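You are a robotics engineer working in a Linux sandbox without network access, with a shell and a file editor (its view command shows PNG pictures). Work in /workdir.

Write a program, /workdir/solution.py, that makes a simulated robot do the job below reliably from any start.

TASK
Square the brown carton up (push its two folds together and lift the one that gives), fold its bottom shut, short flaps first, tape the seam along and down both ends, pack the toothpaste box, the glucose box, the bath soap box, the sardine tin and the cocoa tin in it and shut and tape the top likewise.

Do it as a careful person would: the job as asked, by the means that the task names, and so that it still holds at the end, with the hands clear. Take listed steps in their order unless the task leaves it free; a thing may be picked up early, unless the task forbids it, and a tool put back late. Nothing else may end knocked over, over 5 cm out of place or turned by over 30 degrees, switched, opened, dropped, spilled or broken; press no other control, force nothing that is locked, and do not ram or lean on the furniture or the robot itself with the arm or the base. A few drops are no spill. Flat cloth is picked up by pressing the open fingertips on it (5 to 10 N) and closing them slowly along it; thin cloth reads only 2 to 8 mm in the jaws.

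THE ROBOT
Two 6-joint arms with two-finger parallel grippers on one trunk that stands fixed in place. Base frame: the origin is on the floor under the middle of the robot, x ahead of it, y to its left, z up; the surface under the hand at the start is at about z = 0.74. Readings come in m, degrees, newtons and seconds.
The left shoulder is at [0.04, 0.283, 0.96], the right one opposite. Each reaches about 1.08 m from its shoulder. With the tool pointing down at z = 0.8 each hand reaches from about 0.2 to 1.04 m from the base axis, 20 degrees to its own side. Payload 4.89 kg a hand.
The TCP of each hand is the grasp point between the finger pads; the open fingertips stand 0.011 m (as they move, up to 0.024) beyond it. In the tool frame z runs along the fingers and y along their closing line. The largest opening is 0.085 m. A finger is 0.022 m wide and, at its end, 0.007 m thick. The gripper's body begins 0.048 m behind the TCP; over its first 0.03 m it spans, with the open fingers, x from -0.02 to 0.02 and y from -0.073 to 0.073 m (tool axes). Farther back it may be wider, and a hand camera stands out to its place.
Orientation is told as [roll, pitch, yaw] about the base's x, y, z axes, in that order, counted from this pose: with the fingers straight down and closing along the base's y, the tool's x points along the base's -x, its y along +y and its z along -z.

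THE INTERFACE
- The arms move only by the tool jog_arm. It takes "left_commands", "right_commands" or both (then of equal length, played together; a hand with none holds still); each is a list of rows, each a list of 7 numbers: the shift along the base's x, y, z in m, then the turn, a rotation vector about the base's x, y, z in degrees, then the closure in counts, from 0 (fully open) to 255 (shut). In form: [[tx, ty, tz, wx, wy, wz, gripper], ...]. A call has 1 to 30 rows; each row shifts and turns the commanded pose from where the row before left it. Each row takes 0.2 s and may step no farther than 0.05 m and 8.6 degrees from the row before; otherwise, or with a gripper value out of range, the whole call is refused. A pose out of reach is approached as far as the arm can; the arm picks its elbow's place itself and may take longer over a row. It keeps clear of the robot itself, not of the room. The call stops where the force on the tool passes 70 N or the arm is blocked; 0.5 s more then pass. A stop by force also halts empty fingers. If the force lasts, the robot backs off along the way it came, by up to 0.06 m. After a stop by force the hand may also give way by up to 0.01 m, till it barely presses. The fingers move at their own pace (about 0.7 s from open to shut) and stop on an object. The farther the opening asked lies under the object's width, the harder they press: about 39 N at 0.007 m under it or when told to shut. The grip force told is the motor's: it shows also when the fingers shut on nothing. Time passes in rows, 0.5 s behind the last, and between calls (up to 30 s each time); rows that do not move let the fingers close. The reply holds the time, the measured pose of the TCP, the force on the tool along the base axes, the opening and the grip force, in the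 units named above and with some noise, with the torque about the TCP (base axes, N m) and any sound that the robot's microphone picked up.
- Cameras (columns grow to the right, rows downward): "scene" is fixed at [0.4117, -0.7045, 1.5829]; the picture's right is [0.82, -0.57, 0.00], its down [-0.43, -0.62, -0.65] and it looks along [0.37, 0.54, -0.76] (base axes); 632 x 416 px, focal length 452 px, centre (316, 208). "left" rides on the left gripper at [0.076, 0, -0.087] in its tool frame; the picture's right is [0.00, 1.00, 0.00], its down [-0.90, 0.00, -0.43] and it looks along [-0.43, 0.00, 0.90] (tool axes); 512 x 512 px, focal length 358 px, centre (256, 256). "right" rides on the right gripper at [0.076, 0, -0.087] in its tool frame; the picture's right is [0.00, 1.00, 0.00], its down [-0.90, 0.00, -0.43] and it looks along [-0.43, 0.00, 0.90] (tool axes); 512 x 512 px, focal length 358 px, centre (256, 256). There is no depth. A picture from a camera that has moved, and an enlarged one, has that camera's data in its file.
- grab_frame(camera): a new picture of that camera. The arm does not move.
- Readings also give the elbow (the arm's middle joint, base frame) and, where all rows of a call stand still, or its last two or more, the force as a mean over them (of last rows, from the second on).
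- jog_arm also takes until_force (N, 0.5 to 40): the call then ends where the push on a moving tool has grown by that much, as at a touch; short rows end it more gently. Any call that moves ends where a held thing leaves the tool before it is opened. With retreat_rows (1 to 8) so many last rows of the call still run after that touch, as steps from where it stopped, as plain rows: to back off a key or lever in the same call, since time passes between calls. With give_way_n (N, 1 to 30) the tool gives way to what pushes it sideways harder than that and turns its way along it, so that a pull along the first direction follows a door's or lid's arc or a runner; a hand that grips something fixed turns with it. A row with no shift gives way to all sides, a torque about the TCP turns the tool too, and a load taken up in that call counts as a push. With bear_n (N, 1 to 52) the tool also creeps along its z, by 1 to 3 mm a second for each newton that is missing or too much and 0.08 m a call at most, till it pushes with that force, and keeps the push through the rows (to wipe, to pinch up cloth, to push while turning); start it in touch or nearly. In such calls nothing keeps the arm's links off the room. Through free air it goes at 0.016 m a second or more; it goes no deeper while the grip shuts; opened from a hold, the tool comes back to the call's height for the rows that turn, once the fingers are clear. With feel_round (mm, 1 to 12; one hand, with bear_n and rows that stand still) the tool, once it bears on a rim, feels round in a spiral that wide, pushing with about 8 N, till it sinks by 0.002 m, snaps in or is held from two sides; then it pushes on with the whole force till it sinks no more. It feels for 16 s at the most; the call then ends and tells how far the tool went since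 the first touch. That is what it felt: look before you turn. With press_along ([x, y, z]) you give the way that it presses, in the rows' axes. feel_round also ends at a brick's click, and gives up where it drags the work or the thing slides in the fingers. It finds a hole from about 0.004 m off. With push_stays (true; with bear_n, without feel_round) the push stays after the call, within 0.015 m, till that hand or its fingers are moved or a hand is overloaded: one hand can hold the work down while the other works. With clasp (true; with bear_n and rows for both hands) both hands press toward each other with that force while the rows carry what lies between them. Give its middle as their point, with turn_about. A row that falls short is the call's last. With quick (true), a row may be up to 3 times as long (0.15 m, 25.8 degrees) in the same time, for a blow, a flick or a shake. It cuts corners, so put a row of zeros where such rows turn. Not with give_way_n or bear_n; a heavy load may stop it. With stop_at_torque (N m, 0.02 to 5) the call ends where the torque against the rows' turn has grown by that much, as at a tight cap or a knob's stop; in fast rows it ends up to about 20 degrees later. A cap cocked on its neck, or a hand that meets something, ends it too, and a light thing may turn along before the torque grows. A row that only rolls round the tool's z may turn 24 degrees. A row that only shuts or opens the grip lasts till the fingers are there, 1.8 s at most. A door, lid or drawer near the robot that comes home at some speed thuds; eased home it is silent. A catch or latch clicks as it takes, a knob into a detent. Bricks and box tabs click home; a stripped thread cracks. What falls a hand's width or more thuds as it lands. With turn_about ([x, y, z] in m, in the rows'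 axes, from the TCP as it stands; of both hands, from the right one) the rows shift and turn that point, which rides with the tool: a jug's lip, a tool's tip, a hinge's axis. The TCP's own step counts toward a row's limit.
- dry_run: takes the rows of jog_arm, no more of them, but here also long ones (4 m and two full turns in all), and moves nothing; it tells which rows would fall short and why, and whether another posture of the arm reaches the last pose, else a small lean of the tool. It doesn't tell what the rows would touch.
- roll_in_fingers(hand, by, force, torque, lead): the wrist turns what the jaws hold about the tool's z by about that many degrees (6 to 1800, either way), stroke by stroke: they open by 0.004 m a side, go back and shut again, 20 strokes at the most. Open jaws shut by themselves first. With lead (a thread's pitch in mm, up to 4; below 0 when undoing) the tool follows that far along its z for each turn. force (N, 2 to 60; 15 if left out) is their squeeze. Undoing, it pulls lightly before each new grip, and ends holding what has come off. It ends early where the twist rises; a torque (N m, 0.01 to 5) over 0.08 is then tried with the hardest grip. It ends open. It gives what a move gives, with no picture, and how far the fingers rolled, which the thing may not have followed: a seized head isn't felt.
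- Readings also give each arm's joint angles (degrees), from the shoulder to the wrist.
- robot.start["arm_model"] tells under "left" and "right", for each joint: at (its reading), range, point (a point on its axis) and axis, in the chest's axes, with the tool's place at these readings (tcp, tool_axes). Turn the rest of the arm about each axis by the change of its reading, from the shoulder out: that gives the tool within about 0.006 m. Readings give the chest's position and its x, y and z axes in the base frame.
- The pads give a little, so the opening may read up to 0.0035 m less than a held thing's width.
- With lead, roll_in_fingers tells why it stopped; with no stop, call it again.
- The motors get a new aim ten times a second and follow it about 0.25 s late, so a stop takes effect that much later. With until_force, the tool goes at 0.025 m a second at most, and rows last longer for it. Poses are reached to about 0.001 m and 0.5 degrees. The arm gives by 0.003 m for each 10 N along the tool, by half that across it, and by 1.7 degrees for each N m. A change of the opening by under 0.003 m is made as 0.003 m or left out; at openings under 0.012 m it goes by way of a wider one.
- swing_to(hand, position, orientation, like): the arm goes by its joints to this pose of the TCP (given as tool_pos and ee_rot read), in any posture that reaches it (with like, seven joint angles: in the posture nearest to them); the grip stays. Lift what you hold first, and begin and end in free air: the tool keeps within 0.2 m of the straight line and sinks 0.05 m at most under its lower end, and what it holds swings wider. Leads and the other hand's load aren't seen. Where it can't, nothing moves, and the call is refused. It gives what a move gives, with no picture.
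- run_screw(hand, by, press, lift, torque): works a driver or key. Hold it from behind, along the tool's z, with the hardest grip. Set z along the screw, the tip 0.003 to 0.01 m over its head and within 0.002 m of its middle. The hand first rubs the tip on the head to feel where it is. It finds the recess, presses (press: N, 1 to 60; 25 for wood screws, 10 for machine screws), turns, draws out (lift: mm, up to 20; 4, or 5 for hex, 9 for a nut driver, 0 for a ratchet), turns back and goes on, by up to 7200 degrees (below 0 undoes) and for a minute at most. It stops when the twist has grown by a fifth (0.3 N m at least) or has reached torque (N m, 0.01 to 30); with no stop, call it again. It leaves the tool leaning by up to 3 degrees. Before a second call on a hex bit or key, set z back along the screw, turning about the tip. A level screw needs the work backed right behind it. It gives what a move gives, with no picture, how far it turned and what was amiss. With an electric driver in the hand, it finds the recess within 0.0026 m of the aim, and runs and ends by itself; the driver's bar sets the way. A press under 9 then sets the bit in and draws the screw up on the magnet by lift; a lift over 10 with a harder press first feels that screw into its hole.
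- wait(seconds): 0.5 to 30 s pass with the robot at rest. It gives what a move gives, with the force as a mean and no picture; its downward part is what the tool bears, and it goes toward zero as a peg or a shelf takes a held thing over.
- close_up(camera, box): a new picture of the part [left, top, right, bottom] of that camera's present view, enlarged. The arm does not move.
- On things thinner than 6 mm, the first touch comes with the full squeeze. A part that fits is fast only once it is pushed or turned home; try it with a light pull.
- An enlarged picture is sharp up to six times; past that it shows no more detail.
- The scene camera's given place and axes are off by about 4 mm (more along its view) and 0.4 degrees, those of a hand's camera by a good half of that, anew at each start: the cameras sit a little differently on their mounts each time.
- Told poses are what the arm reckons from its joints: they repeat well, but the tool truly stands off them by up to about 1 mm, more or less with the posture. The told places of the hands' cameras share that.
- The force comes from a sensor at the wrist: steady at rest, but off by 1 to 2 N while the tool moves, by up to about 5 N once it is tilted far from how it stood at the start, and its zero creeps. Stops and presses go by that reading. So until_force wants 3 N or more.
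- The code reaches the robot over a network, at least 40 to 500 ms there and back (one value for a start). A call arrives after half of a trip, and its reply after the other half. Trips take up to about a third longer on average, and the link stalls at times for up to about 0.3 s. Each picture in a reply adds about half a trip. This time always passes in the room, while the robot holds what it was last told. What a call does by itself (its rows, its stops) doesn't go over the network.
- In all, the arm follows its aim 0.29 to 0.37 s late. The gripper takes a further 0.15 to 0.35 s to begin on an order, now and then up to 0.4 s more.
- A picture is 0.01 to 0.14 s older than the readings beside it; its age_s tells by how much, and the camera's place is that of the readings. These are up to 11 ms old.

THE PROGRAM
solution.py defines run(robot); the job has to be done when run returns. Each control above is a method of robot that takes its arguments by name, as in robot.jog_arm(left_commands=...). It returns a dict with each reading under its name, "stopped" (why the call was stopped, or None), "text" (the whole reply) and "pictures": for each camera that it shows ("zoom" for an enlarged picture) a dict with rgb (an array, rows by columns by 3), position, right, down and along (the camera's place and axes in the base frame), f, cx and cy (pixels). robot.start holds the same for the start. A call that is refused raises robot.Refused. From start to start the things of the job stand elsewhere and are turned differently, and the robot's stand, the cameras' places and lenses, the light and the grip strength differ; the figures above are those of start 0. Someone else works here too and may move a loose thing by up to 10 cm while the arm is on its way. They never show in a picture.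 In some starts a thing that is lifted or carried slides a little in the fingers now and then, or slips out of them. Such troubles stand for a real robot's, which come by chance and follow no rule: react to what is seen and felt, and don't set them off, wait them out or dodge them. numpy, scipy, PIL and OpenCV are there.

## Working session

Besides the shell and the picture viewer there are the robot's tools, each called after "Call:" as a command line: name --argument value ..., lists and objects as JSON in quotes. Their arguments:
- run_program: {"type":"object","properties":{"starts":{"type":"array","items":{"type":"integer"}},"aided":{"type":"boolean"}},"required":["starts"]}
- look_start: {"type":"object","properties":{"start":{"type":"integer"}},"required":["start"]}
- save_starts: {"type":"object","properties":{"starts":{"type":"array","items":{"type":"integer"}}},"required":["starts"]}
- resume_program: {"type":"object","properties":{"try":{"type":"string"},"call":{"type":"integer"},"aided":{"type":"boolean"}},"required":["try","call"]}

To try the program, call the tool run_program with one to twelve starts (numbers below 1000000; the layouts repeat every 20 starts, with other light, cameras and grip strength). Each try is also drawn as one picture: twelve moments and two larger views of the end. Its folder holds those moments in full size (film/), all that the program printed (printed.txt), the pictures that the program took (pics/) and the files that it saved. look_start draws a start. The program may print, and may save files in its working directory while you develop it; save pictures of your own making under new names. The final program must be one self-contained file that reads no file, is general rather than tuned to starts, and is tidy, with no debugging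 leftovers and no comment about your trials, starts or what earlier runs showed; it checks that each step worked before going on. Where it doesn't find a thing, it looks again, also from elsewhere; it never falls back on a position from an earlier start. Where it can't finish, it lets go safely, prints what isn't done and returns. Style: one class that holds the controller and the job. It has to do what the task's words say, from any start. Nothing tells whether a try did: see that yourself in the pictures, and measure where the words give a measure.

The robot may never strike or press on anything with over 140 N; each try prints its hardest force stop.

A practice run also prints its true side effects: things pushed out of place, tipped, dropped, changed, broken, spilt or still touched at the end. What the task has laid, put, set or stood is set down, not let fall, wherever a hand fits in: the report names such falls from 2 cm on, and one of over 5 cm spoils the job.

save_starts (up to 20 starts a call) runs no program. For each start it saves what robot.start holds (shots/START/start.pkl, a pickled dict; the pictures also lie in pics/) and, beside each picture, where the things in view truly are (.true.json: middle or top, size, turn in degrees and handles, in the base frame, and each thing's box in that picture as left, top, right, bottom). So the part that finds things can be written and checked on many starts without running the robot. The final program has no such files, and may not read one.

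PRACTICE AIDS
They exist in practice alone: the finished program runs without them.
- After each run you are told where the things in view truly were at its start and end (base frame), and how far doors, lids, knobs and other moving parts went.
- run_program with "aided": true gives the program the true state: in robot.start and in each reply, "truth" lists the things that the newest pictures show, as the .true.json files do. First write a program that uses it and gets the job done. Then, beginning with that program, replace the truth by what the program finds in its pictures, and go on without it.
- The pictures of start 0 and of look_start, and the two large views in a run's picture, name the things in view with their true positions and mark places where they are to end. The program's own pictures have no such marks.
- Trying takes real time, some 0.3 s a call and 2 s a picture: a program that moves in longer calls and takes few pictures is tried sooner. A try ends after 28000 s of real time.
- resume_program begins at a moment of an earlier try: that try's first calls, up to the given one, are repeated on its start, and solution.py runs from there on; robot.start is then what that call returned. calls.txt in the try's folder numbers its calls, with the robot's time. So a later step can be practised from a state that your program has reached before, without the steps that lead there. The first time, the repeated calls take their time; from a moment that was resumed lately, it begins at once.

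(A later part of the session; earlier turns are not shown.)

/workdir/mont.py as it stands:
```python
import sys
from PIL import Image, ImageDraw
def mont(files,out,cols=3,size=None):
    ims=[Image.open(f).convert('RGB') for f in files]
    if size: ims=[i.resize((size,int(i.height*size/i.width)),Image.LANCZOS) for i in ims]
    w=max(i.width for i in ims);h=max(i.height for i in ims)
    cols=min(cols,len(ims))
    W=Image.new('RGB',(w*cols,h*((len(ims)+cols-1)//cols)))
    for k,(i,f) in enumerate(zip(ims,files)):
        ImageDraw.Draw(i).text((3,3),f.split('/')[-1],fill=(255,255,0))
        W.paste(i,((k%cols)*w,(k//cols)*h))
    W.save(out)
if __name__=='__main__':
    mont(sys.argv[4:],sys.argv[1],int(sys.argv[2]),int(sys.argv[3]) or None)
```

Call:
run_program --starts '[236,237,238,239,240,241,242,243,244,245,246,247]'

```text
start 236: the program ran to its end; ended at 748 s after 349 calls; force stops 0; side effects: none; picture: runs/055_start236/film.png
truly, at the start (base frame, m): toothpaste box middle [0.758, 0.179, 0.757], turned 50.0 degrees; brown carton inside top [0.47, -0.087, 0.828], turned -90.0 degrees; glucose box middle [0.612, 0.161, 0.76], turned 138.0 degrees; bath soap box middle [0.483, 0.36, 0.756], turned 28.0 degrees; sardine tin middle [0.62, 0.312, 0.753], turned -60.0 degrees; cocoa tin middle [0.497, 0.132, 0.762], turned -100.0 degrees; brown carton left wall middle [0.514, -0.052, 0.749], turned to 2.0 degrees (shut 90.0, open 0.0); brown carton left top flap middle [0.604, -0.051, 0.749], turned to 0.0 degrees (shut 90.0, open 0.0); brown carton front top flap middle [0.608, -0.086, 0.742], turned to 0.0 degrees (shut 90.0, open 0.0); brown carton left bottom flap middle [0.424, -0.053, 0.749], turned to 0.0 degrees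 (shut 90.0, open 0.0); brown carton back wall middle [0.515, -0.257, 0.752], turned to 178.0 degrees (shut 90.0, open 0.0); brown carton front bottom flap middle [0.42, -0.088, 0.742], turned to 0.0 degrees (shut 90.0, open 0.0); brown carton back top flap middle [0.609, -0.256, 0.752], turned to 0.0 degrees (shut 90.0, open 0.0); brown carton back bottom flap middle [0.421, -0.258, 0.752], turned to 0.0 degrees (shut 90.0, open 0.0); brown carton right wall middle [0.516, -0.292, 0.745], turned to 2.0 degrees (shut 90.0, open 0.0); brown carton right bottom flap middle [0.426, -0.293, 0.745], turned to -0.0 degrees (shut 90.0, open 0.0)
truly, at the end (base frame, m): brown carton middle [0.658, -0.181, 0.792], turned -69.0 degrees; red tape gun middle [0.623, -0.515, 0.769], turned -2.0 degrees; brown carton right top flap middle [0.604, -0.285, 0.839], turned to 89.9 degrees (shut 90.0, open 0.0); brown carton right wall middle [0.619, -0.325, 0.792], turned to 90.1 degrees (shut 90.0, open 0.0)
truly, parts that move: brown carton left wall turns from 90 (shut) to 0 (open) degrees: 2 at the start, 2 to 135 on the way, 90.1 at the end; brown carton left top flap turns from 90 (shut) to 0 (open) degrees: 0 at the start, 0 to 93.7 on the way, 89.9 at the end; brown carton front top flap turns from 90 (shut) to 0 (open) degrees: 0 at the start, -0.7 to 90.3 on the way, 90.2 at the end; brown carton left bottom flap turns from 90 (shut) to 0 (open) degrees: 0 at the start, 0 to 94.5 on the way, 89.7 at the end; brown carton back wall turns from 90 (shut) to 0 (open) degrees: 178 at the start, 45 to 178 on the way, 89.9 at the end; brown carton front bottom flap turns from 90 (shut) to 0 (open) degrees: 0 at the start, 0 to 90.3 on the way, 90 at the end; brown carton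 back top flap turns from 90 (shut) to 0 (open) degrees: 0 at the start, 0 to 90.3 on the way, 90.1 at the end; brown carton back bottom flap turns from 90 (shut) to 0 (open) degrees: 0 at the start, -0.5 to 90.3 on the way, 90 at the end
Mishap: the glucose box is not properly in the fingers
The carton is packed and taped.

start 237: the program ran to its end; ended at 657 s after 326 calls; force stops 0; side effects: none; picture: runs/055_start237/film.png
truly, at the start (base frame, m): brown carton middle [0.584, -0.087, 0.742], turned -91.0 degrees; toothpaste box middle [0.756, 0.055, 0.757], turned -70.0 degrees; brown carton inside top [0.539, -0.086, 0.828], turned -91.0 degrees; glucose box middle [0.579, 0.28, 0.76], turned -14.0 degrees; bath soap box middle [0.445, 0.214, 0.756], turned -70.0 degrees; sardine tin middle [0.61, 0.103, 0.753], turned 35.0 degrees; cocoa tin middle [0.456, 0.091, 0.762], turned -26.0 degrees; brown carton back wall middle [0.581, -0.257, 0.752], turned to 178.0 degrees (shut 90.0, open 0.0); brown carton back bottom flap middle [0.487, -0.255, 0.752], turned to 0.0 degrees (shut 90.0, open 0.0); brown carton right wall middle [0.581, -0.292, 0.745], turned to 2.0 degrees (shut 90.0, open 0.0); brown carton back top flap middle [0.675, -0.259, 0.752], turned to 0.0 degrees (shut 90.0, open 0.0); brown carton right bottom flap middle [0.491, -0.291, 0.745], turned to -0.0 degrees (shut 90.0, open 0.0); brown carton right top flap middle [0.67, -0.294, 0.745], turned to -0.0 degrees (shut 90.0, open 0.0); brown carton left wall middle [0.585, -0.052, 0.749], turned to 2.0 degrees (shut 90.0, open 0.0); brown carton left bottom flap middle [0.495, -0.051, 0.749], turned to 0.0 degrees (shut 90.0, open 0.0); brown carton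 front bottom flap middle [0.49, -0.086, 0.742], turned to 0.0 degrees (shut 90.0, open 0.0)
truly, at the end (base frame, m): brown carton middle [0.657, -0.182, 0.792], turned -71.0 degrees; red tape gun middle [0.597, -0.545, 0.769], turned 5.0 degrees; brown carton right wall middle [0.616, -0.326, 0.792], turned to 89.8 degrees (shut 90.0, open 0.0)
truly, parts that move: brown carton back wall turns from 90 (shut) to 0 (open) degrees: 178 at the start, 45 to 178 on the way, 90.2 at the end; brown carton back bottom flap turns from 90 (shut) to 0 (open) degrees: 0 at the start, -0.1 to 90.3 on the way, 90 at the end; brown carton right wall turns from 90 (shut) to 0 (open) degrees: 2 at the start, 2 to 135 on the way, 89.8 at the end; brown carton back top flap turns from 90 (shut) to 0 (open) degrees: 0 at the start, 0 to 90.3 on the way, 90.1 at the end; brown carton right bottom flap turns from 90 (shut) to 0 (open) degrees: -0 at the start, -0 to 91.9 on the way, 89.7 at the end; brown carton right top flap turns from 90 (shut) to 0 (open) degrees: -0 at the start, -0 to 90.9 on the way, 90 at the end; brown carton left wall turns from 90 (shut) to 0 (open) degrees: 2 at the start, 2 to 135 on the way, 89.8 at the end; brown carton left bottom flap turns from 90 (shut) to 0 (open) degrees: 0 at the start, 0 to 95 on the way, 89.7 at the end
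The carton is packed and taped.

start 238: the program ran to its end; ended at 786 s after 406 calls; force stops 0; side effects: none; picture: runs/055_start238/film.png
truly, at the start (base frame, m): toothpaste box middle [0.902, 0.034, 0.757], turned -9.0 degrees; brown carton inside top [0.744, -0.201, 0.828], turned -102.0 degrees; glucose box middle [0.73, -0.035, 0.76], turned -177.0 degrees; bath soap box middle [0.734, 0.127, 0.756], turned -163.0 degrees; sardine tin middle [0.582, 0.089, 0.753], turned -92.0 degrees; cocoa tin middle [0.613, -0.067, 0.762], turned 124.0 degrees; brown carton back bottom flap middle [0.66, -0.356, 0.752], turned to 0.0 degrees (shut 90.0, open 0.0); brown carton right bottom flap middle [0.656, -0.391, 0.745], turned to -0.0 degrees (shut 90.0, open 0.0); brown carton back wall middle [0.752, -0.376, 0.752], turned to 178.0 degrees (shut 90.0, open 0.0); brown carton right wall middle [0.744, -0.411, 0.745], turned to 2.0 degrees (shut 90.0, open 0.0); brown carton front bottom flap middle [0.696, -0.19, 0.742], turned to 0.0 degrees (shut 90.0, open 0.0); brown carton left bottom flap middle [0.707, -0.157, 0.749], turned to 0.0 degrees (shut 90.0, open 0.0); brown carton back top flap middle [0.843, -0.396, 0.752], turned to 0.0 degrees (shut 90.0, open 0.0); brown carton left wall middle [0.795, -0.176, 0.749], turned to 2.0 degrees (shut 90.0, open 0.0); red tape gun middle [0.693, -0.667, 0.769], turned 0.0 degrees; brown carton front top flap middle [0.879, -0.23, 0.742], turned to 0.0 degrees (shut 90.0, open 0.0)
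truly, at the end (base frame, m): brown carton middle [0.676, -0.171, 0.792], turned -70.0 degrees; red tape gun middle [0.695, -0.658, 0.769], turned 1.0 degrees
truly, parts that move: brown carton back bottom flap turns from 90 (shut) to 0 (open) degrees: 0 at the start, -0.3 to 90.3 on the way, 90 at the end; brown carton right bottom flap turns from 90 (shut) to 0 (open) degrees: -0 at the start, -0 to 94.5 on the way, 89.7 at the end; brown carton back wall turns from 90 (shut) to 0 (open) degrees: 178 at the start, 45 to 178 on the way, 90.2 at the end; brown carton right wall turns from 90 (shut) to 0 (open) degrees: 2 at the start, 2 to 135 on the way, 89.8 at the end; brown carton front bottom flap turns from 90 (shut) to 0 (open) degrees: 0 at the start, 0 to 90.3 on the way, 90 at the end; brown carton left bottom flap turns from 90 (shut) to 0 (open) degrees: 0 at the start, 0 to 95.5 on the way, 89.7 at the end; brown carton back top flap turns from 90 (shut) to 0 (open) degrees: 0 at the start, 0 to 90.3 on the way, 90.1 at the end; brown carton left wall turns from 90 (shut) to 0 (open) degrees: 2 at the start, 2 to 135 on the way, 89.8 at the end
Mishap: the cocoa tin is not properly in the fingers
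The carton is packed and taped.

start 239: the program ran to its end; ended at 687 s after 322 calls; force stops 0; side effects: none; picture: runs/055_start239/film.png
truly, at the start (base frame, m): toothpaste box middle [0.745, 0.253, 0.757], turned -29.0 degrees; brown carton inside top [0.583, -0.147, 0.828], turned -101.0 degrees; glucose box middle [0.713, 0.083, 0.76], turned -165.0 degrees; bath soap box middle [0.502, 0.134, 0.756], turned -65.0 degrees; sardine tin middle [0.589, 0.147, 0.753], turned -92.0 degrees; cocoa tin middle [0.436, 0.028, 0.762], turned -102.0 degrees; brown carton back wall middle [0.595, -0.322, 0.752], turned to 178.0 degrees (shut 90.0, open 0.0); brown carton back bottom flap middle [0.503, -0.304, 0.752], turned to 0.0 degrees (shut 90.0, open 0.0); brown carton right wall middle [0.588, -0.357, 0.745], turned to 2.0 degrees (shut 90.0, open 0.0); brown carton back top flap middle [0.687, -0.34, 0.752], turned to 0.0 degrees (shut 90.0, open 0.0); brown carton right bottom flap middle [0.5, -0.339, 0.745], turned to -0.0 degrees (shut 90.0, open 0.0); brown carton right top flap middle [0.677, -0.373, 0.745], turned to -0.0 degrees (shut 90.0, open 0.0); brown carton front bottom flap middle [0.535, -0.137, 0.742], turned to 0.0 degrees (shut 90.0, open 0.0); brown carton left wall middle [0.634, -0.12, 0.749], turned to 2.0 degrees (shut 90.0, open 0.0); brown carton left bottom flap middle [0.545, -0.104, 0.749], turned to 0.0 degrees (shut 90.0, open 0.0); brown carton front top flap middle [0.719, -0.173, 0.742], turned to 0.0 degrees (shut 90.0, open 0.0)
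truly, at the end (base frame, m): brown carton middle [0.657, -0.185, 0.792], turned -72.0 degrees; red tape gun middle [0.681, -0.574, 0.769], turned 20.0 degrees; brown carton right top flap middle [0.599, -0.287, 0.839], turned to 90.0 degrees (shut 90.0, open 0.0); brown carton right wall middle [0.612, -0.328, 0.792], turned to 89.6 degrees (shut 90.0, open 0.0)
truly, parts that move: brown carton back wall turns from 90 (shut) to 0 (open) degrees: 178 at the start, 45 to 178 on the way, 90.4 at the end; brown carton back bottom flap turns from 90 (shut) to 0 (open) degrees: 0 at the start, 0 to 90.3 on the way, 90 at the end; brown carton right wall turns from 90 (shut) to 0 (open) degrees: 2 at the start, 2 to 135 on the way, 89.6 at the end; brown carton back top flap turns from 90 (shut) to 0 (open) degrees: 0 at the start, -0.5 to 90.3 on the way, 90.1 at the end; brown carton right bottom flap turns from 90 (shut) to 0 (open) degrees: -0 at the start, -0 to 93.4 on the way, 89.7 at the end; brown carton right top flap turns from 90 (shut) to 0 (open) degrees: -0 at the start, -0 to 92.8 on the way, 90 at the end; brown carton front bottom flap turns from 90 (shut) to 0 (open) degrees: 0 at the start, -0.3 to 90.3 on the way, 90 at the end; brown carton left wall turns from 90 (shut) to 0 (open) degrees: 2 at the start, 2 to 135 on the way, 89.6 at the end
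The carton is packed and taped.

start 240: the program ran to its end; ended at 726 s after 378 calls; force stops 0; side effects: none; picture: runs/055_start240/film.png
truly, at the start (base frame, m): brown carton middle [0.796, -0.198, 0.742], turned -94.0 degrees; toothpaste box middle [0.631, 0.265, 0.757], turned -163.0 degrees; brown carton inside top [0.751, -0.195, 0.828], turned -94.0 degrees; glucose box middle [0.604, 0.147, 0.76], turned 138.0 degrees; bath soap box middle [0.756, 0.022, 0.756], turned 104.0 degrees; sardine tin middle [0.952, 0.068, 0.753], turned 103.0 degrees; cocoa tin middle [0.582, -0.067, 0.762], turned -87.0 degrees; brown carton back bottom flap middle [0.69, -0.361, 0.752], turned to 0.0 degrees (shut 90.0, open 0.0); brown carton right bottom flap middle [0.692, -0.396, 0.745], turned to -0.0 degrees (shut 90.0, open 0.0); brown carton front bottom flap middle [0.702, -0.191, 0.742], turned to 0.0 degrees (shut 90.0, open 0.0); brown carton left bottom flap middle [0.708, -0.157, 0.749], turned to 0.0 degrees (shut 90.0, open 0.0); brown carton back wall middle [0.784, -0.367, 0.752], turned to 178.0 degrees (shut 90.0, open 0.0); brown carton right wall middle [0.781, -0.403, 0.745], turned to 2.0 degrees (shut 90.0, open 0.0); brown carton left wall middle [0.798, -0.163, 0.749], turned to 2.0 degrees (shut 90.0, open 0.0); brown carton back top flap middle [0.877, -0.374, 0.752], turned to 0.0 degrees (shut 90.0, open 0.0); brown carton right top flap middle [0.871, -0.409, 0.745], turned to -0.0 degrees (shut 90.0, open 0.0)
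truly, at the end (base frame, m): brown carton middle [0.727, -0.115, 0.792], turned -67.0 degrees
truly, parts that move: brown carton back bottom flap turns from 90 (shut) to 0 (open) degrees: 0 at the start, -0.5 to 90.3 on the way, 90 at the end; brown carton right bottom flap turns from 90 (shut) to 0 (open) degrees: -0 at the start, -0 to 91.8 on the way, 89.7 at the end; brown carton front bottom flap turns from 90 (shut) to 0 (open) degrees: 0 at the start, 0 to 90.3 on the way, 90 at the end; brown carton left bottom flap turns from 90 (shut) to 0 (open) degrees: 0 at the start, 0 to 94.5 on the way, 89.7 at the end; brown carton back wall turns from 90 (shut) to 0 (open) degrees: 178 at the start, 45 to 178 on the way, 90.3 at the end; brown carton right wall turns from 90 (shut) to 0 (open) degrees: 2 at the start, 2 to 135 on the way, 89.7 at the end; brown carton left wall turns from 90 (shut) to 0 (open) degrees: 2 at the start, 2 to 135 on the way, 89.7 at the end; brown carton back top flap turns from 90 (shut) to 0 (open) degrees: 0 at the start, 0 to 90.3 on the way, 90.1 at the end
The carton is packed and taped.

start 241: the program ran to its end; ended at 695 s after 353 calls; force stops 0; side effects: none; picture: runs/055_start241/film.png
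truly, at the start (base frame, m): brown carton middle [0.716, -0.148, 0.742], turned -114.0 degrees; toothpaste box middle [0.752, 0.077, 0.757], turned 65.0 degrees; brown carton inside top [0.675, -0.13, 0.828], turned -114.0 degrees; glucose box middle [0.894, 0.135, 0.76], turned 95.0 degrees; bath soap box middle [0.552, 0.206, 0.756], turned -96.0 degrees; sardine tin middle [0.725, 0.209, 0.753], turned -8.0 degrees; cocoa tin middle [0.592, 0.072, 0.762], turned -26.0 degrees; brown carton back top flap middle [0.734, -0.341, 0.752], turned to 0.0 degrees (shut 90.0, open 0.0); brown carton back wall middle [0.648, -0.303, 0.752], turned to 178.0 degrees (shut 90.0, open 0.0); brown carton right top flap middle [0.716, -0.371, 0.745], turned to -0.0 degrees (shut 90.0, open 0.0); brown carton right wall middle [0.634, -0.335, 0.745], turned to 2.0 degrees (shut 90.0, open 0.0); brown carton back bottom flap middle [0.562, -0.265, 0.752], turned to 0.0 degrees (shut 90.0, open 0.0); brown carton right bottom flap middle [0.551, -0.299, 0.745], turned to -0.0 degrees (shut 90.0, open 0.0); brown carton front top flap middle [0.802, -0.185, 0.742], turned to 0.0 degrees (shut 90.0, open 0.0); brown carton left top flap middle [0.813, -0.152, 0.749], turned to 0.0 degrees (shut 90.0, open 0.0); brown carton left wall middle [0.73, -0.115, 0.749], turned to 2.0 degrees (shut 90.0, open 0.0)
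truly, at the end (base frame, m): brown carton middle [0.672, -0.174, 0.792], turned -71.0 degrees
truly, parts that move: brown carton back top flap turns from 90 (shut) to 0 (open) degrees: 0 at the start, -0.5 to 90.3 on the way, 90.1 at the end; brown carton back wall turns from 90 (shut) to 0 (open) degrees: 178 at the start, 45 to 178 on the way, 90.3 at the end; brown carton right top flap turns from 90 (shut) to 0 (open) degrees: -0 at the start, -0 to 91.6 on the way, 89.9 at the end; brown carton right wall turns from 90 (shut) to 0 (open) degrees: 2 at the start, 2 to 135 on the way, 89.7 at the end; brown carton back bottom flap turns from 90 (shut) to 0 (open) degrees: 0 at the start, -0.3 to 90.3 on the way, 90 at the end; brown carton right bottom flap turns from 90 (shut) to 0 (open) degrees: -0 at the start, -0 to 93.6 on the way, 89.7 at the end; brown carton front top flap turns from 90 (shut) to 0 (open) degrees: 0 at the start, -0.1 to 90.3 on the way, 90.2 at the end; brown carton left top flap turns from 90 (shut) to 0 (open) degrees: 0 at the start, 0 to 92.1 on the way, 89.9 at the end
The carton is packed and taped.

start 242: the program ran to its end; ended at 1093 s after 498 calls; force stops 0; side effects: none; picture: runs/055_start242/film.png
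truly, at the start (base frame, m): brown carton middle [0.532, -0.26, 0.742], turned -97.0 degrees; toothpaste box middle [0.693, 0.116, 0.757], turned -11.0 degrees; brown carton inside top [0.488, -0.255, 0.828], turned -97.0 degrees; glucose box middle [0.687, -0.085, 0.76], turned -41.0 degrees; bath soap box middle [0.502, -0.07, 0.756], turned -82.0 degrees; sardine tin middle [0.466, 0.06, 0.753], turned -57.0 degrees; cocoa tin middle [0.585, -0.065, 0.762], turned -73.0 degrees; brown carton back top flap middle [0.605, -0.44, 0.752], turned to 0.0 degrees (shut 90.0, open 0.0); brown carton right top flap middle [0.597, -0.475, 0.745], turned to -0.0 degrees (shut 90.0, open 0.0); brown carton back wall middle [0.512, -0.429, 0.752], turned to 178.0 degrees (shut 90.0, open 0.0); brown carton right wall middle [0.508, -0.464, 0.745], turned to 2.0 degrees (shut 90.0, open 0.0); carton leaflet middle [0.855, -0.398, 0.873], turned -89.0 degrees; brown carton back bottom flap middle [0.419, -0.418, 0.752], turned to 0.0 degrees (shut 90.0, open 0.0); brown carton front top flap middle [0.626, -0.272, 0.742], turned to 0.0 degrees (shut 90.0, open 0.0); brown carton right bottom flap middle [0.418, -0.453, 0.745], turned to -0.0 degrees (shut 90.0, open 0.0); brown carton left top flap middle [0.626, -0.236, 0.749], turned to 0.0 degrees (shut 90.0, open 0.0)
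truly, at the end (base frame, m): brown carton middle [0.641, -0.2, 0.792], turned -71.0 degrees; red tape gun middle [0.618, -0.729, 0.769], turned 12.0 degrees; brown carton right top flap middle [0.585, -0.303, 0.839], turned to 89.9 degrees (shut 90.0, open 0.0); brown carton right wall middle [0.599, -0.344, 0.792], turned to 89.8 degrees (shut 90.0, open 0.0)
truly, parts that move: brown carton back top flap turns from 90 (shut) to 0 (open) degrees: 0 at the start, -0.3 to 90.3 on the way, 90.1 at the end; brown carton right top flap turns from 90 (shut) to 0 (open) degrees: -0 at the start, -0 to 91.5 on the way, 89.9 at the end; brown carton back wall turns from 90 (shut) to 0 (open) degrees: 178 at the start, 45 to 178 on the way, 90.2 at the end; brown carton right wall turns from 90 (shut) to 0 (open) degrees: 2 at the start, 2 to 135 on the way, 89.8 at the end; brown carton back bottom flap turns from 90 (shut) to 0 (open) degrees: 0 at the start, -0.3 to 90.3 on the way, 90 at the end; brown carton front top flap turns from 90 (shut) to 0 (open) degrees: 0 at the start, -0.1 to 90.3 on the way, 90.2 at the end; brown carton right bottom flap turns from 90 (shut) to 0 (open) degrees: -0 at the start, -0 to 94 on the way, 89.7 at the end; brown carton left top flap turns from 90 (shut) to 0 (open) degrees: 0 at the start, 0 to 91.7 on the way, 89.9 at the end
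Mishap: stopped in row 11 (right hand): the held thing left the tool; the commanded pose is now the measured one
Mishap: stopped in row 27 (right hand): the held thing left the tool; the commanded pose is now the measured one
Mishap: nothing is where a hand should press
Mishap: nothing is where a hand should press
Mishap: stopped in row 3 (right hand): the held thing left the tool; the commanded pose is now the measured one
The carton is packed and taped.

start 243: the program ran to its end; ended at 778 s after 375 calls; force stops 0; side effects: none; picture: runs/055_start243/film.png
truly, at the start (base frame, m): brown carton middle [0.642, -0.214, 0.742], turned -86.0 degrees; toothpaste box middle [0.7, 0.159, 0.757], turned -20.0 degrees; brown carton inside top [0.598, -0.217, 0.828], turned -86.0 degrees; glucose box middle [0.635, -0.016, 0.76], turned -37.0 degrees; bath soap box middle [0.513, -0.025, 0.756], turned 120.0 degrees; sardine tin middle [0.525, 0.12, 0.753], turned -135.0 degrees; cocoa tin middle [0.769, -0.033, 0.762], turned 43.0 degrees; brown carton back bottom flap middle [0.561, -0.39, 0.752], turned to 0.0 degrees (shut 90.0, open 0.0); brown carton back wall middle [0.655, -0.383, 0.752], turned to 178.0 degrees (shut 90.0, open 0.0); brown carton front bottom flap middle [0.549, -0.221, 0.742], turned to 0.0 degrees (shut 90.0, open 0.0); brown carton back top flap middle [0.748, -0.377, 0.752], turned to 0.0 degrees (shut 90.0, open 0.0); brown carton left bottom flap middle [0.55, -0.186, 0.749], turned to 0.0 degrees (shut 90.0, open 0.0); brown carton left wall middle [0.64, -0.179, 0.749], turned to 2.0 degrees (shut 90.0, open 0.0); brown carton front top flap middle [0.736, -0.207, 0.742], turned to 0.0 degrees (shut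 90.0, open 0.0); red tape gun middle [0.628, -0.581, 0.769], turned 23.0 degrees; brown carton left top flap middle [0.729, -0.172, 0.749], turned to 0.0 degrees (shut 90.0, open 0.0)
truly, at the end (base frame, m): brown carton middle [0.641, -0.202, 0.792], turned -70.0 degrees; red tape gun middle [0.631, -0.576, 0.769], turned 23.0 degrees; brown carton right top flap middle [0.585, -0.306, 0.839], turned to 89.9 degrees (shut 90.0, open 0.0); brown carton right wall middle [0.6, -0.347, 0.792], turned to 89.6 degrees (shut 90.0, open 0.0); brown carton back top flap middle [0.518, -0.247, 0.843], turned to 90.1 degrees (shut 90.0, open 0.0)
truly, parts that move: brown carton back bottom flap turns from 90 (shut) to 0 (open) degrees: 0 at the start, 0 to 90.3 on the way, 90 at the end; brown carton back wall turns from 90 (shut) to 0 (open) degrees: 178 at the start, 45 to 178 on the way, 90.4 at the end; brown carton front bottom flap turns from 90 (shut) to 0 (open) degrees: 0 at the start, -0.4 to 90.3 on the way, 90 at the end; brown carton back top flap turns from 90 (shut) to 0 (open) degrees: 0 at the start, 0 to 90.3 on the way, 90.1 at the end; brown carton left bottom flap turns from 90 (shut) to 0 (open) degrees: 0 at the start, 0 to 94.5 on the way, 89.7 at the end; brown carton left wall turns from 90 (shut) to 0 (open) degrees: 2 at the start, 2 to 135 on the way, 89.6 at the end; brown carton front top flap turns from 90 (shut) to 0 (open) degrees: 0 at the start, 0 to 90.3 on the way, 90.2 at the end; brown carton left top flap turns from 90 (shut) to 0 (open) degrees: 0 at the start, 0 to 92 on the way, 89.9 at the end
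Mishap: the glucose box is not properly in the fingers
The carton is packed and taped.

start 244: the program ran to its end; ended at 750 s after 342 calls; force stops 0; side effects: none; picture: runs/055_start244/film.png
truly, at the start (base frame, m): brown carton middle [0.591, -0.106, 0.742], turned -84.0 degrees; toothpaste box middle [0.76, 0.178, 0.757], turned 24.0 degrees; brown carton inside top [0.547, -0.11, 0.828], turned -84.0 degrees; glucose box middle [0.616, 0.089, 0.76], turned -85.0 degrees; bath soap box middle [0.471, 0.086, 0.756], turned -92.0 degrees; sardine tin middle [0.599, 0.212, 0.753], turned 177.0 degrees; cocoa tin middle [0.474, 0.183, 0.762], turned 74.0 degrees; brown carton back wall middle [0.609, -0.275, 0.752], turned to 178.0 degrees (shut 90.0, open 0.0); brown carton back top flap middle [0.702, -0.265, 0.752], turned to 0.0 degrees (shut 90.0, open 0.0); brown carton back bottom flap middle [0.516, -0.284, 0.752], turned to 0.0 degrees (shut 90.0, open 0.0); carton leaflet middle [0.87, -0.188, 0.873], turned -87.0 degrees; brown carton left wall middle [0.588, -0.071, 0.749], turned to 2.0 degrees (shut 90.0, open 0.0); brown carton front top flap middle [0.685, -0.096, 0.742], turned to 0.0 degrees (shut 90.0, open 0.0); brown carton front bottom flap middle [0.498, -0.115, 0.742], turned to 0.0 degrees (shut 90.0, open 0.0); brown carton left top flap middle [0.677, -0.061, 0.749], turned to 0.0 degrees (shut 90.0, open 0.0); brown carton left bottom flap middle [0.498, -0.08, 0.749], turned to 0.0 degrees (shut 90.0, open 0.0)
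truly, at the end (base frame, m): brown carton middle [0.658, -0.181, 0.792], turned -70.0 degrees; red tape gun middle [0.599, -0.553, 0.769], turned 32.0 degrees; brown carton right wall middle [0.618, -0.325, 0.792], turned to 89.7 degrees (shut 90.0, open 0.0)
truly, parts that move: brown carton back wall turns from 90 (shut) to 0 (open) degrees: 178 at the start, 45 to 178 on the way, 90.3 at the end; brown carton back top flap turns from 90 (shut) to 0 (open) degrees: 0 at the start, 0 to 90.3 on the way, 90.1 at the end; brown carton back bottom flap turns from 90 (shut) to 0 (open) degrees: 0 at the start, 0 to 90.3 on the way, 90 at the end; brown carton left wall turns from 90 (shut) to 0 (open) degrees: 2 at the start, 2 to 135 on the way, 89.7 at the end; brown carton front top flap turns from 90 (shut) to 0 (open) degrees: 0 at the start, -0.1 to 90.3 on the way, 90.1 at the end; brown carton front bottom flap turns from 90 (shut) to 0 (open) degrees: 0 at the start, 0 to 90.3 on the way, 90 at the end; brown carton left top flap turns from 90 (shut) to 0 (open) degrees: 0 at the start, 0 to 92.9 on the way, 89.9 at the end; brown carton left bottom flap turns from 90 (shut) to 0 (open) degrees: 0 at the start, 0 to 92.6 on the way, 89.7 at the end
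The carton is packed and taped.

start 245: the program ran to its end; ended at 710 s after 339 calls; force stops 0; side effects: none; picture: runs/055_start245/film.png
truly, at the start (base frame, m): toothpaste box middle [0.817, 0.091, 0.757], turned -117.0 degrees; brown carton inside top [0.56, -0.079, 0.828], turned -96.0 degrees; glucose box middle [0.559, 0.183, 0.76], turned 179.0 degrees; bath soap box middle [0.685, 0.106, 0.756], turned 135.0 degrees; sardine tin middle [0.643, 0.306, 0.753], turned 87.0 degrees; cocoa tin middle [0.87, 0.222, 0.762], turned -102.0 degrees; brown carton back bottom flap middle [0.495, -0.243, 0.752], turned to 0.0 degrees (shut 90.0, open 0.0); brown carton back wall middle [0.588, -0.253, 0.752], turned to 178.0 degrees (shut 90.0, open 0.0); brown carton front bottom flap middle [0.511, -0.074, 0.742], turned to 0.0 degrees (shut 90.0, open 0.0); brown carton left bottom flap middle [0.519, -0.04, 0.749], turned to 0.0 degrees (shut 90.0, open 0.0); brown carton left wall middle [0.608, -0.049, 0.749], turned to 2.0 degrees (shut 90.0, open 0.0); brown carton right bottom flap middle [0.495, -0.279, 0.745], turned to -0.0 degrees (shut 90.0, open 0.0); brown carton right wall middle [0.584, -0.288, 0.745], turned to 2.0 degrees (shut 90.0, open 0.0); brown carton back top flap middle [0.681, -0.262, 0.752], turned to 0.0 degrees (shut 90.0, open 0.0); brown carton front top flap middle [0.698, -0.093, 0.742], turned to 0.0 degrees (shut 90.0, open 0.0); brown carton left top flap middle [0.698, -0.058, 0.749], turned to 0.0 degrees (shut 90.0, open 0.0)
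truly, at the end (base frame, m): brown carton middle [0.673, -0.172, 0.792], turned -70.0 degrees
truly, parts that move: brown carton back bottom flap turns from 90 (shut) to 0 (open) degrees: 0 at the start, -0.4 to 90.3 on the way, 90 at the end; brown carton back wall turns from 90 (shut) to 0 (open) degrees: 178 at the start, 45 to 178 on the way, 90.3 at the end; brown carton front bottom flap turns from 90 (shut) to 0 (open) degrees: 0 at the start, -0.5 to 90.3 on the way, 90 at the end; brown carton left bottom flap turns from 90 (shut) to 0 (open) degrees: 0 at the start, 0 to 93.5 on the way, 89.7 at the end; brown carton left wall turns from 90 (shut) to 0 (open) degrees: 2 at the start, 2 to 135 on the way, 89.7 at the end; brown carton right bottom flap turns from 90 (shut) to 0 (open) degrees: -0 at the start, -0 to 94.5 on the way, 89.7 at the end; brown carton right wall turns from 90 (shut) to 0 (open) degrees: 2 at the start, 2 to 135 on the way, 89.7 at the end; brown carton back top flap turns from 90 (shut) to 0 (open) degrees: 0 at the start, -0.4 to 90.3 on the way, 90.1 at the end
Mishap: the hand met something at the glucose box
The carton is packed and taped.

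start 246: the program ran to its end; ended at 751 s after 340 calls; force stops 0; side effects: none; picture: runs/055_start246/film.png
truly, at the start (base frame, m): brown carton middle [0.696, -0.03, 0.742], turned -118.0 degrees; toothpaste box middle [0.917, 0.096, 0.757], turned 170.0 degrees; brown carton inside top [0.657, -0.009, 0.828], turned -118.0 degrees; glucose box middle [0.819, 0.224, 0.76], turned -19.0 degrees; bath soap box middle [0.637, 0.195, 0.756], turned -3.0 degrees; sardine tin middle [0.687, 0.303, 0.753], turned -66.0 degrees; cocoa tin middle [0.52, 0.155, 0.762], turned -112.0 degrees; brown carton back wall middle [0.617, -0.18, 0.752], turned to 178.0 degrees (shut 90.0, open 0.0); brown carton back bottom flap middle [0.534, -0.136, 0.752], turned to 0.0 degrees (shut 90.0, open 0.0); brown carton back top flap middle [0.7, -0.224, 0.752], turned to 0.0 degrees (shut 90.0, open 0.0); brown carton front bottom flap middle [0.613, 0.014, 0.742], turned to 0.0 degrees (shut 90.0, open 0.0); brown carton left wall middle [0.713, 0.001, 0.749], turned to 2.0 degrees (shut 90.0, open 0.0); brown carton left bottom flap middle [0.633, 0.043, 0.749], turned to 0.0 degrees (shut 90.0, open 0.0); brown carton front top flap middle [0.779, -0.074, 0.742], turned to 0.0 degrees (shut 90.0, open 0.0); brown carton left top flap middle [0.792, -0.041, 0.749], turned to 0.0 degrees (shut 90.0, open 0.0)
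truly, at the end (base frame, m): brown carton middle [0.678, -0.172, 0.792], turned -69.0 degrees; red tape gun middle [0.729, -0.526, 0.769], turned 0.0 degrees
truly, parts that move: brown carton back wall turns from 90 (shut) to 0 (open) degrees: 178 at the start, 45 to 178 on the way, 90.1 at the end; brown carton back bottom flap turns from 90 (shut) to 0 (open) degrees: 0 at the start, 0 to 90.3 on the way, 90 at the end; brown carton back top flap turns from 90 (shut) to 0 (open) degrees: 0 at the start, 0 to 90.3 on the way, 90 at the end; brown carton front bottom flap turns from 90 (shut) to 0 (open) degrees: 0 at the start, 0 to 90.3 on the way, 90 at the end; brown carton left wall turns from 90 (shut) to 0 (open) degrees: 2 at the start, 2 to 135 on the way, 89.9 at the end; brown carton left bottom flap turns from 90 (shut) to 0 (open) degrees: 0 at the start, 0 to 93.2 on the way, 89.7 at the end; brown carton front top flap turns from 90 (shut) to 0 (open) degrees: 0 at the start, -0.5 to 90.3 on the way, 90.2 at the end; brown carton left top flap turns from 90 (shut) to 0 (open) degrees: 0 at the start, 0 to 91.2 on the way, 89.9 at the end
The carton is packed and taped.

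start 247: the program ran to its end; ended at 758 s after 362 calls; force stops 0; side effects: none; picture: runs/055_start247/film.png
truly, at the start (base frame, m): brown carton middle [0.61, -0.265, 0.742], turned -90.0 degrees; toothpaste box middle [0.79, 0.049, 0.757], turned -100.0 degrees; brown carton inside top [0.565, -0.265, 0.828], turned -90.0 degrees; glucose box middle [0.561, -0.033, 0.76], turned 63.0 degrees; bath soap box middle [0.789, -0.092, 0.756], turned -105.0 degrees; sardine tin middle [0.673, 0.141, 0.753], turned 118.0 degrees; cocoa tin middle [0.467, 0.069, 0.762], turned 11.0 degrees; brown carton back bottom flap middle [0.516, -0.435, 0.752], turned to 0.0 degrees (shut 90.0, open 0.0); brown carton back wall middle [0.61, -0.435, 0.752], turned to 178.0 degrees (shut 90.0, open 0.0); brown carton front bottom flap middle [0.516, -0.265, 0.742], turned to 0.0 degrees (shut 90.0, open 0.0); brown carton left bottom flap middle [0.52, -0.23, 0.749], turned to 0.0 degrees (shut 90.0, open 0.0); brown carton left wall middle [0.61, -0.23, 0.749], turned to 2.0 degrees (shut 90.0, open 0.0); brown carton back top flap middle [0.704, -0.435, 0.752], turned to 0.0 degrees (shut 90.0, open 0.0); brown carton front top flap middle [0.704, -0.265, 0.742], turned to 0.0 degrees (shut 90.0, open 0.0); brown carton left top flap middle [0.7, -0.23, 0.749], turned to 0.0 degrees (shut 90.0, open 0.0); red tape gun middle [0.624, -0.701, 0.769], turned 10.0 degrees
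truly, at the end (base frame, m): brown carton middle [0.656, -0.182, 0.792], turned -70.0 degrees; red tape gun middle [0.628, -0.701, 0.769], turned 11.0 degrees; brown carton right wall middle [0.615, -0.327, 0.792], turned to 89.8 degrees (shut 90.0, open 0.0)
truly, parts that move: brown carton back bottom flap turns from 90 (shut) to 0 (open) degrees: 0 at the start, -0.4 to 90.3 on the way, 90 at the end; brown carton back wall turns from 90 (shut) to 0 (open) degrees: 178 at the start, 45 to 178 on the way, 90.2 at the end; brown carton front bottom flap turns from 90 (shut) to 0 (open) degrees: 0 at the start, -0.4 to 90.3 on the way, 90 at the end; brown carton left bottom flap turns from 90 (shut) to 0 (open) degrees: 0 at the start, 0 to 94.1 on the way, 89.7 at the end; brown carton left wall turns from 90 (shut) to 0 (open) degrees: 2 at the start, 2 to 135 on the way, 89.8 at the end; brown carton back top flap turns from 90 (shut) to 0 (open) degrees: 0 at the start, -0.6 to 90.3 on the way, 90.1 at the end; brown carton front top flap turns from 90 (shut) to 0 (open) degrees: 0 at the start, -0.2 to 90.3 on the way, 90.2 at the end; brown carton left top flap turns from 90 (shut) to 0 (open) degrees: 0 at the start, 0 to 93.7 on the way, 89.9 at the end
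Mishap: the sardine tin is not properly in the fingers
The carton is packed and taped.
```

```bash
cd /workdir; md5sum solution.py final_v3.py
files=""; for s in 236 237 238 239 240 241; do d=runs/055_start$s; files="$files $(ls $d/pics/*_left.png | tail -1) $(ls $d/pics/*_right.png | tail -1) $(ls $d/film/*.png | tail -1)"; done; python3 mont.py tmp/m1.png 6 330 $files
files=""; for s in 242 243 244 245 246 247; do d=runs/055_start$s; files="$files $(ls $d/pics/*_left.png | tail -1) $(ls $d/pics/*_right.png | tail -1) $(ls $d/film/*.png | tail -1)"; done; python3 mont.py tmp/m2.png 6 330 $files
```

```text
2c12def8a94185e55196b053314e9a94  solution.py
2c12def8a94185e55196b053314e9a94  final_v3.py
```

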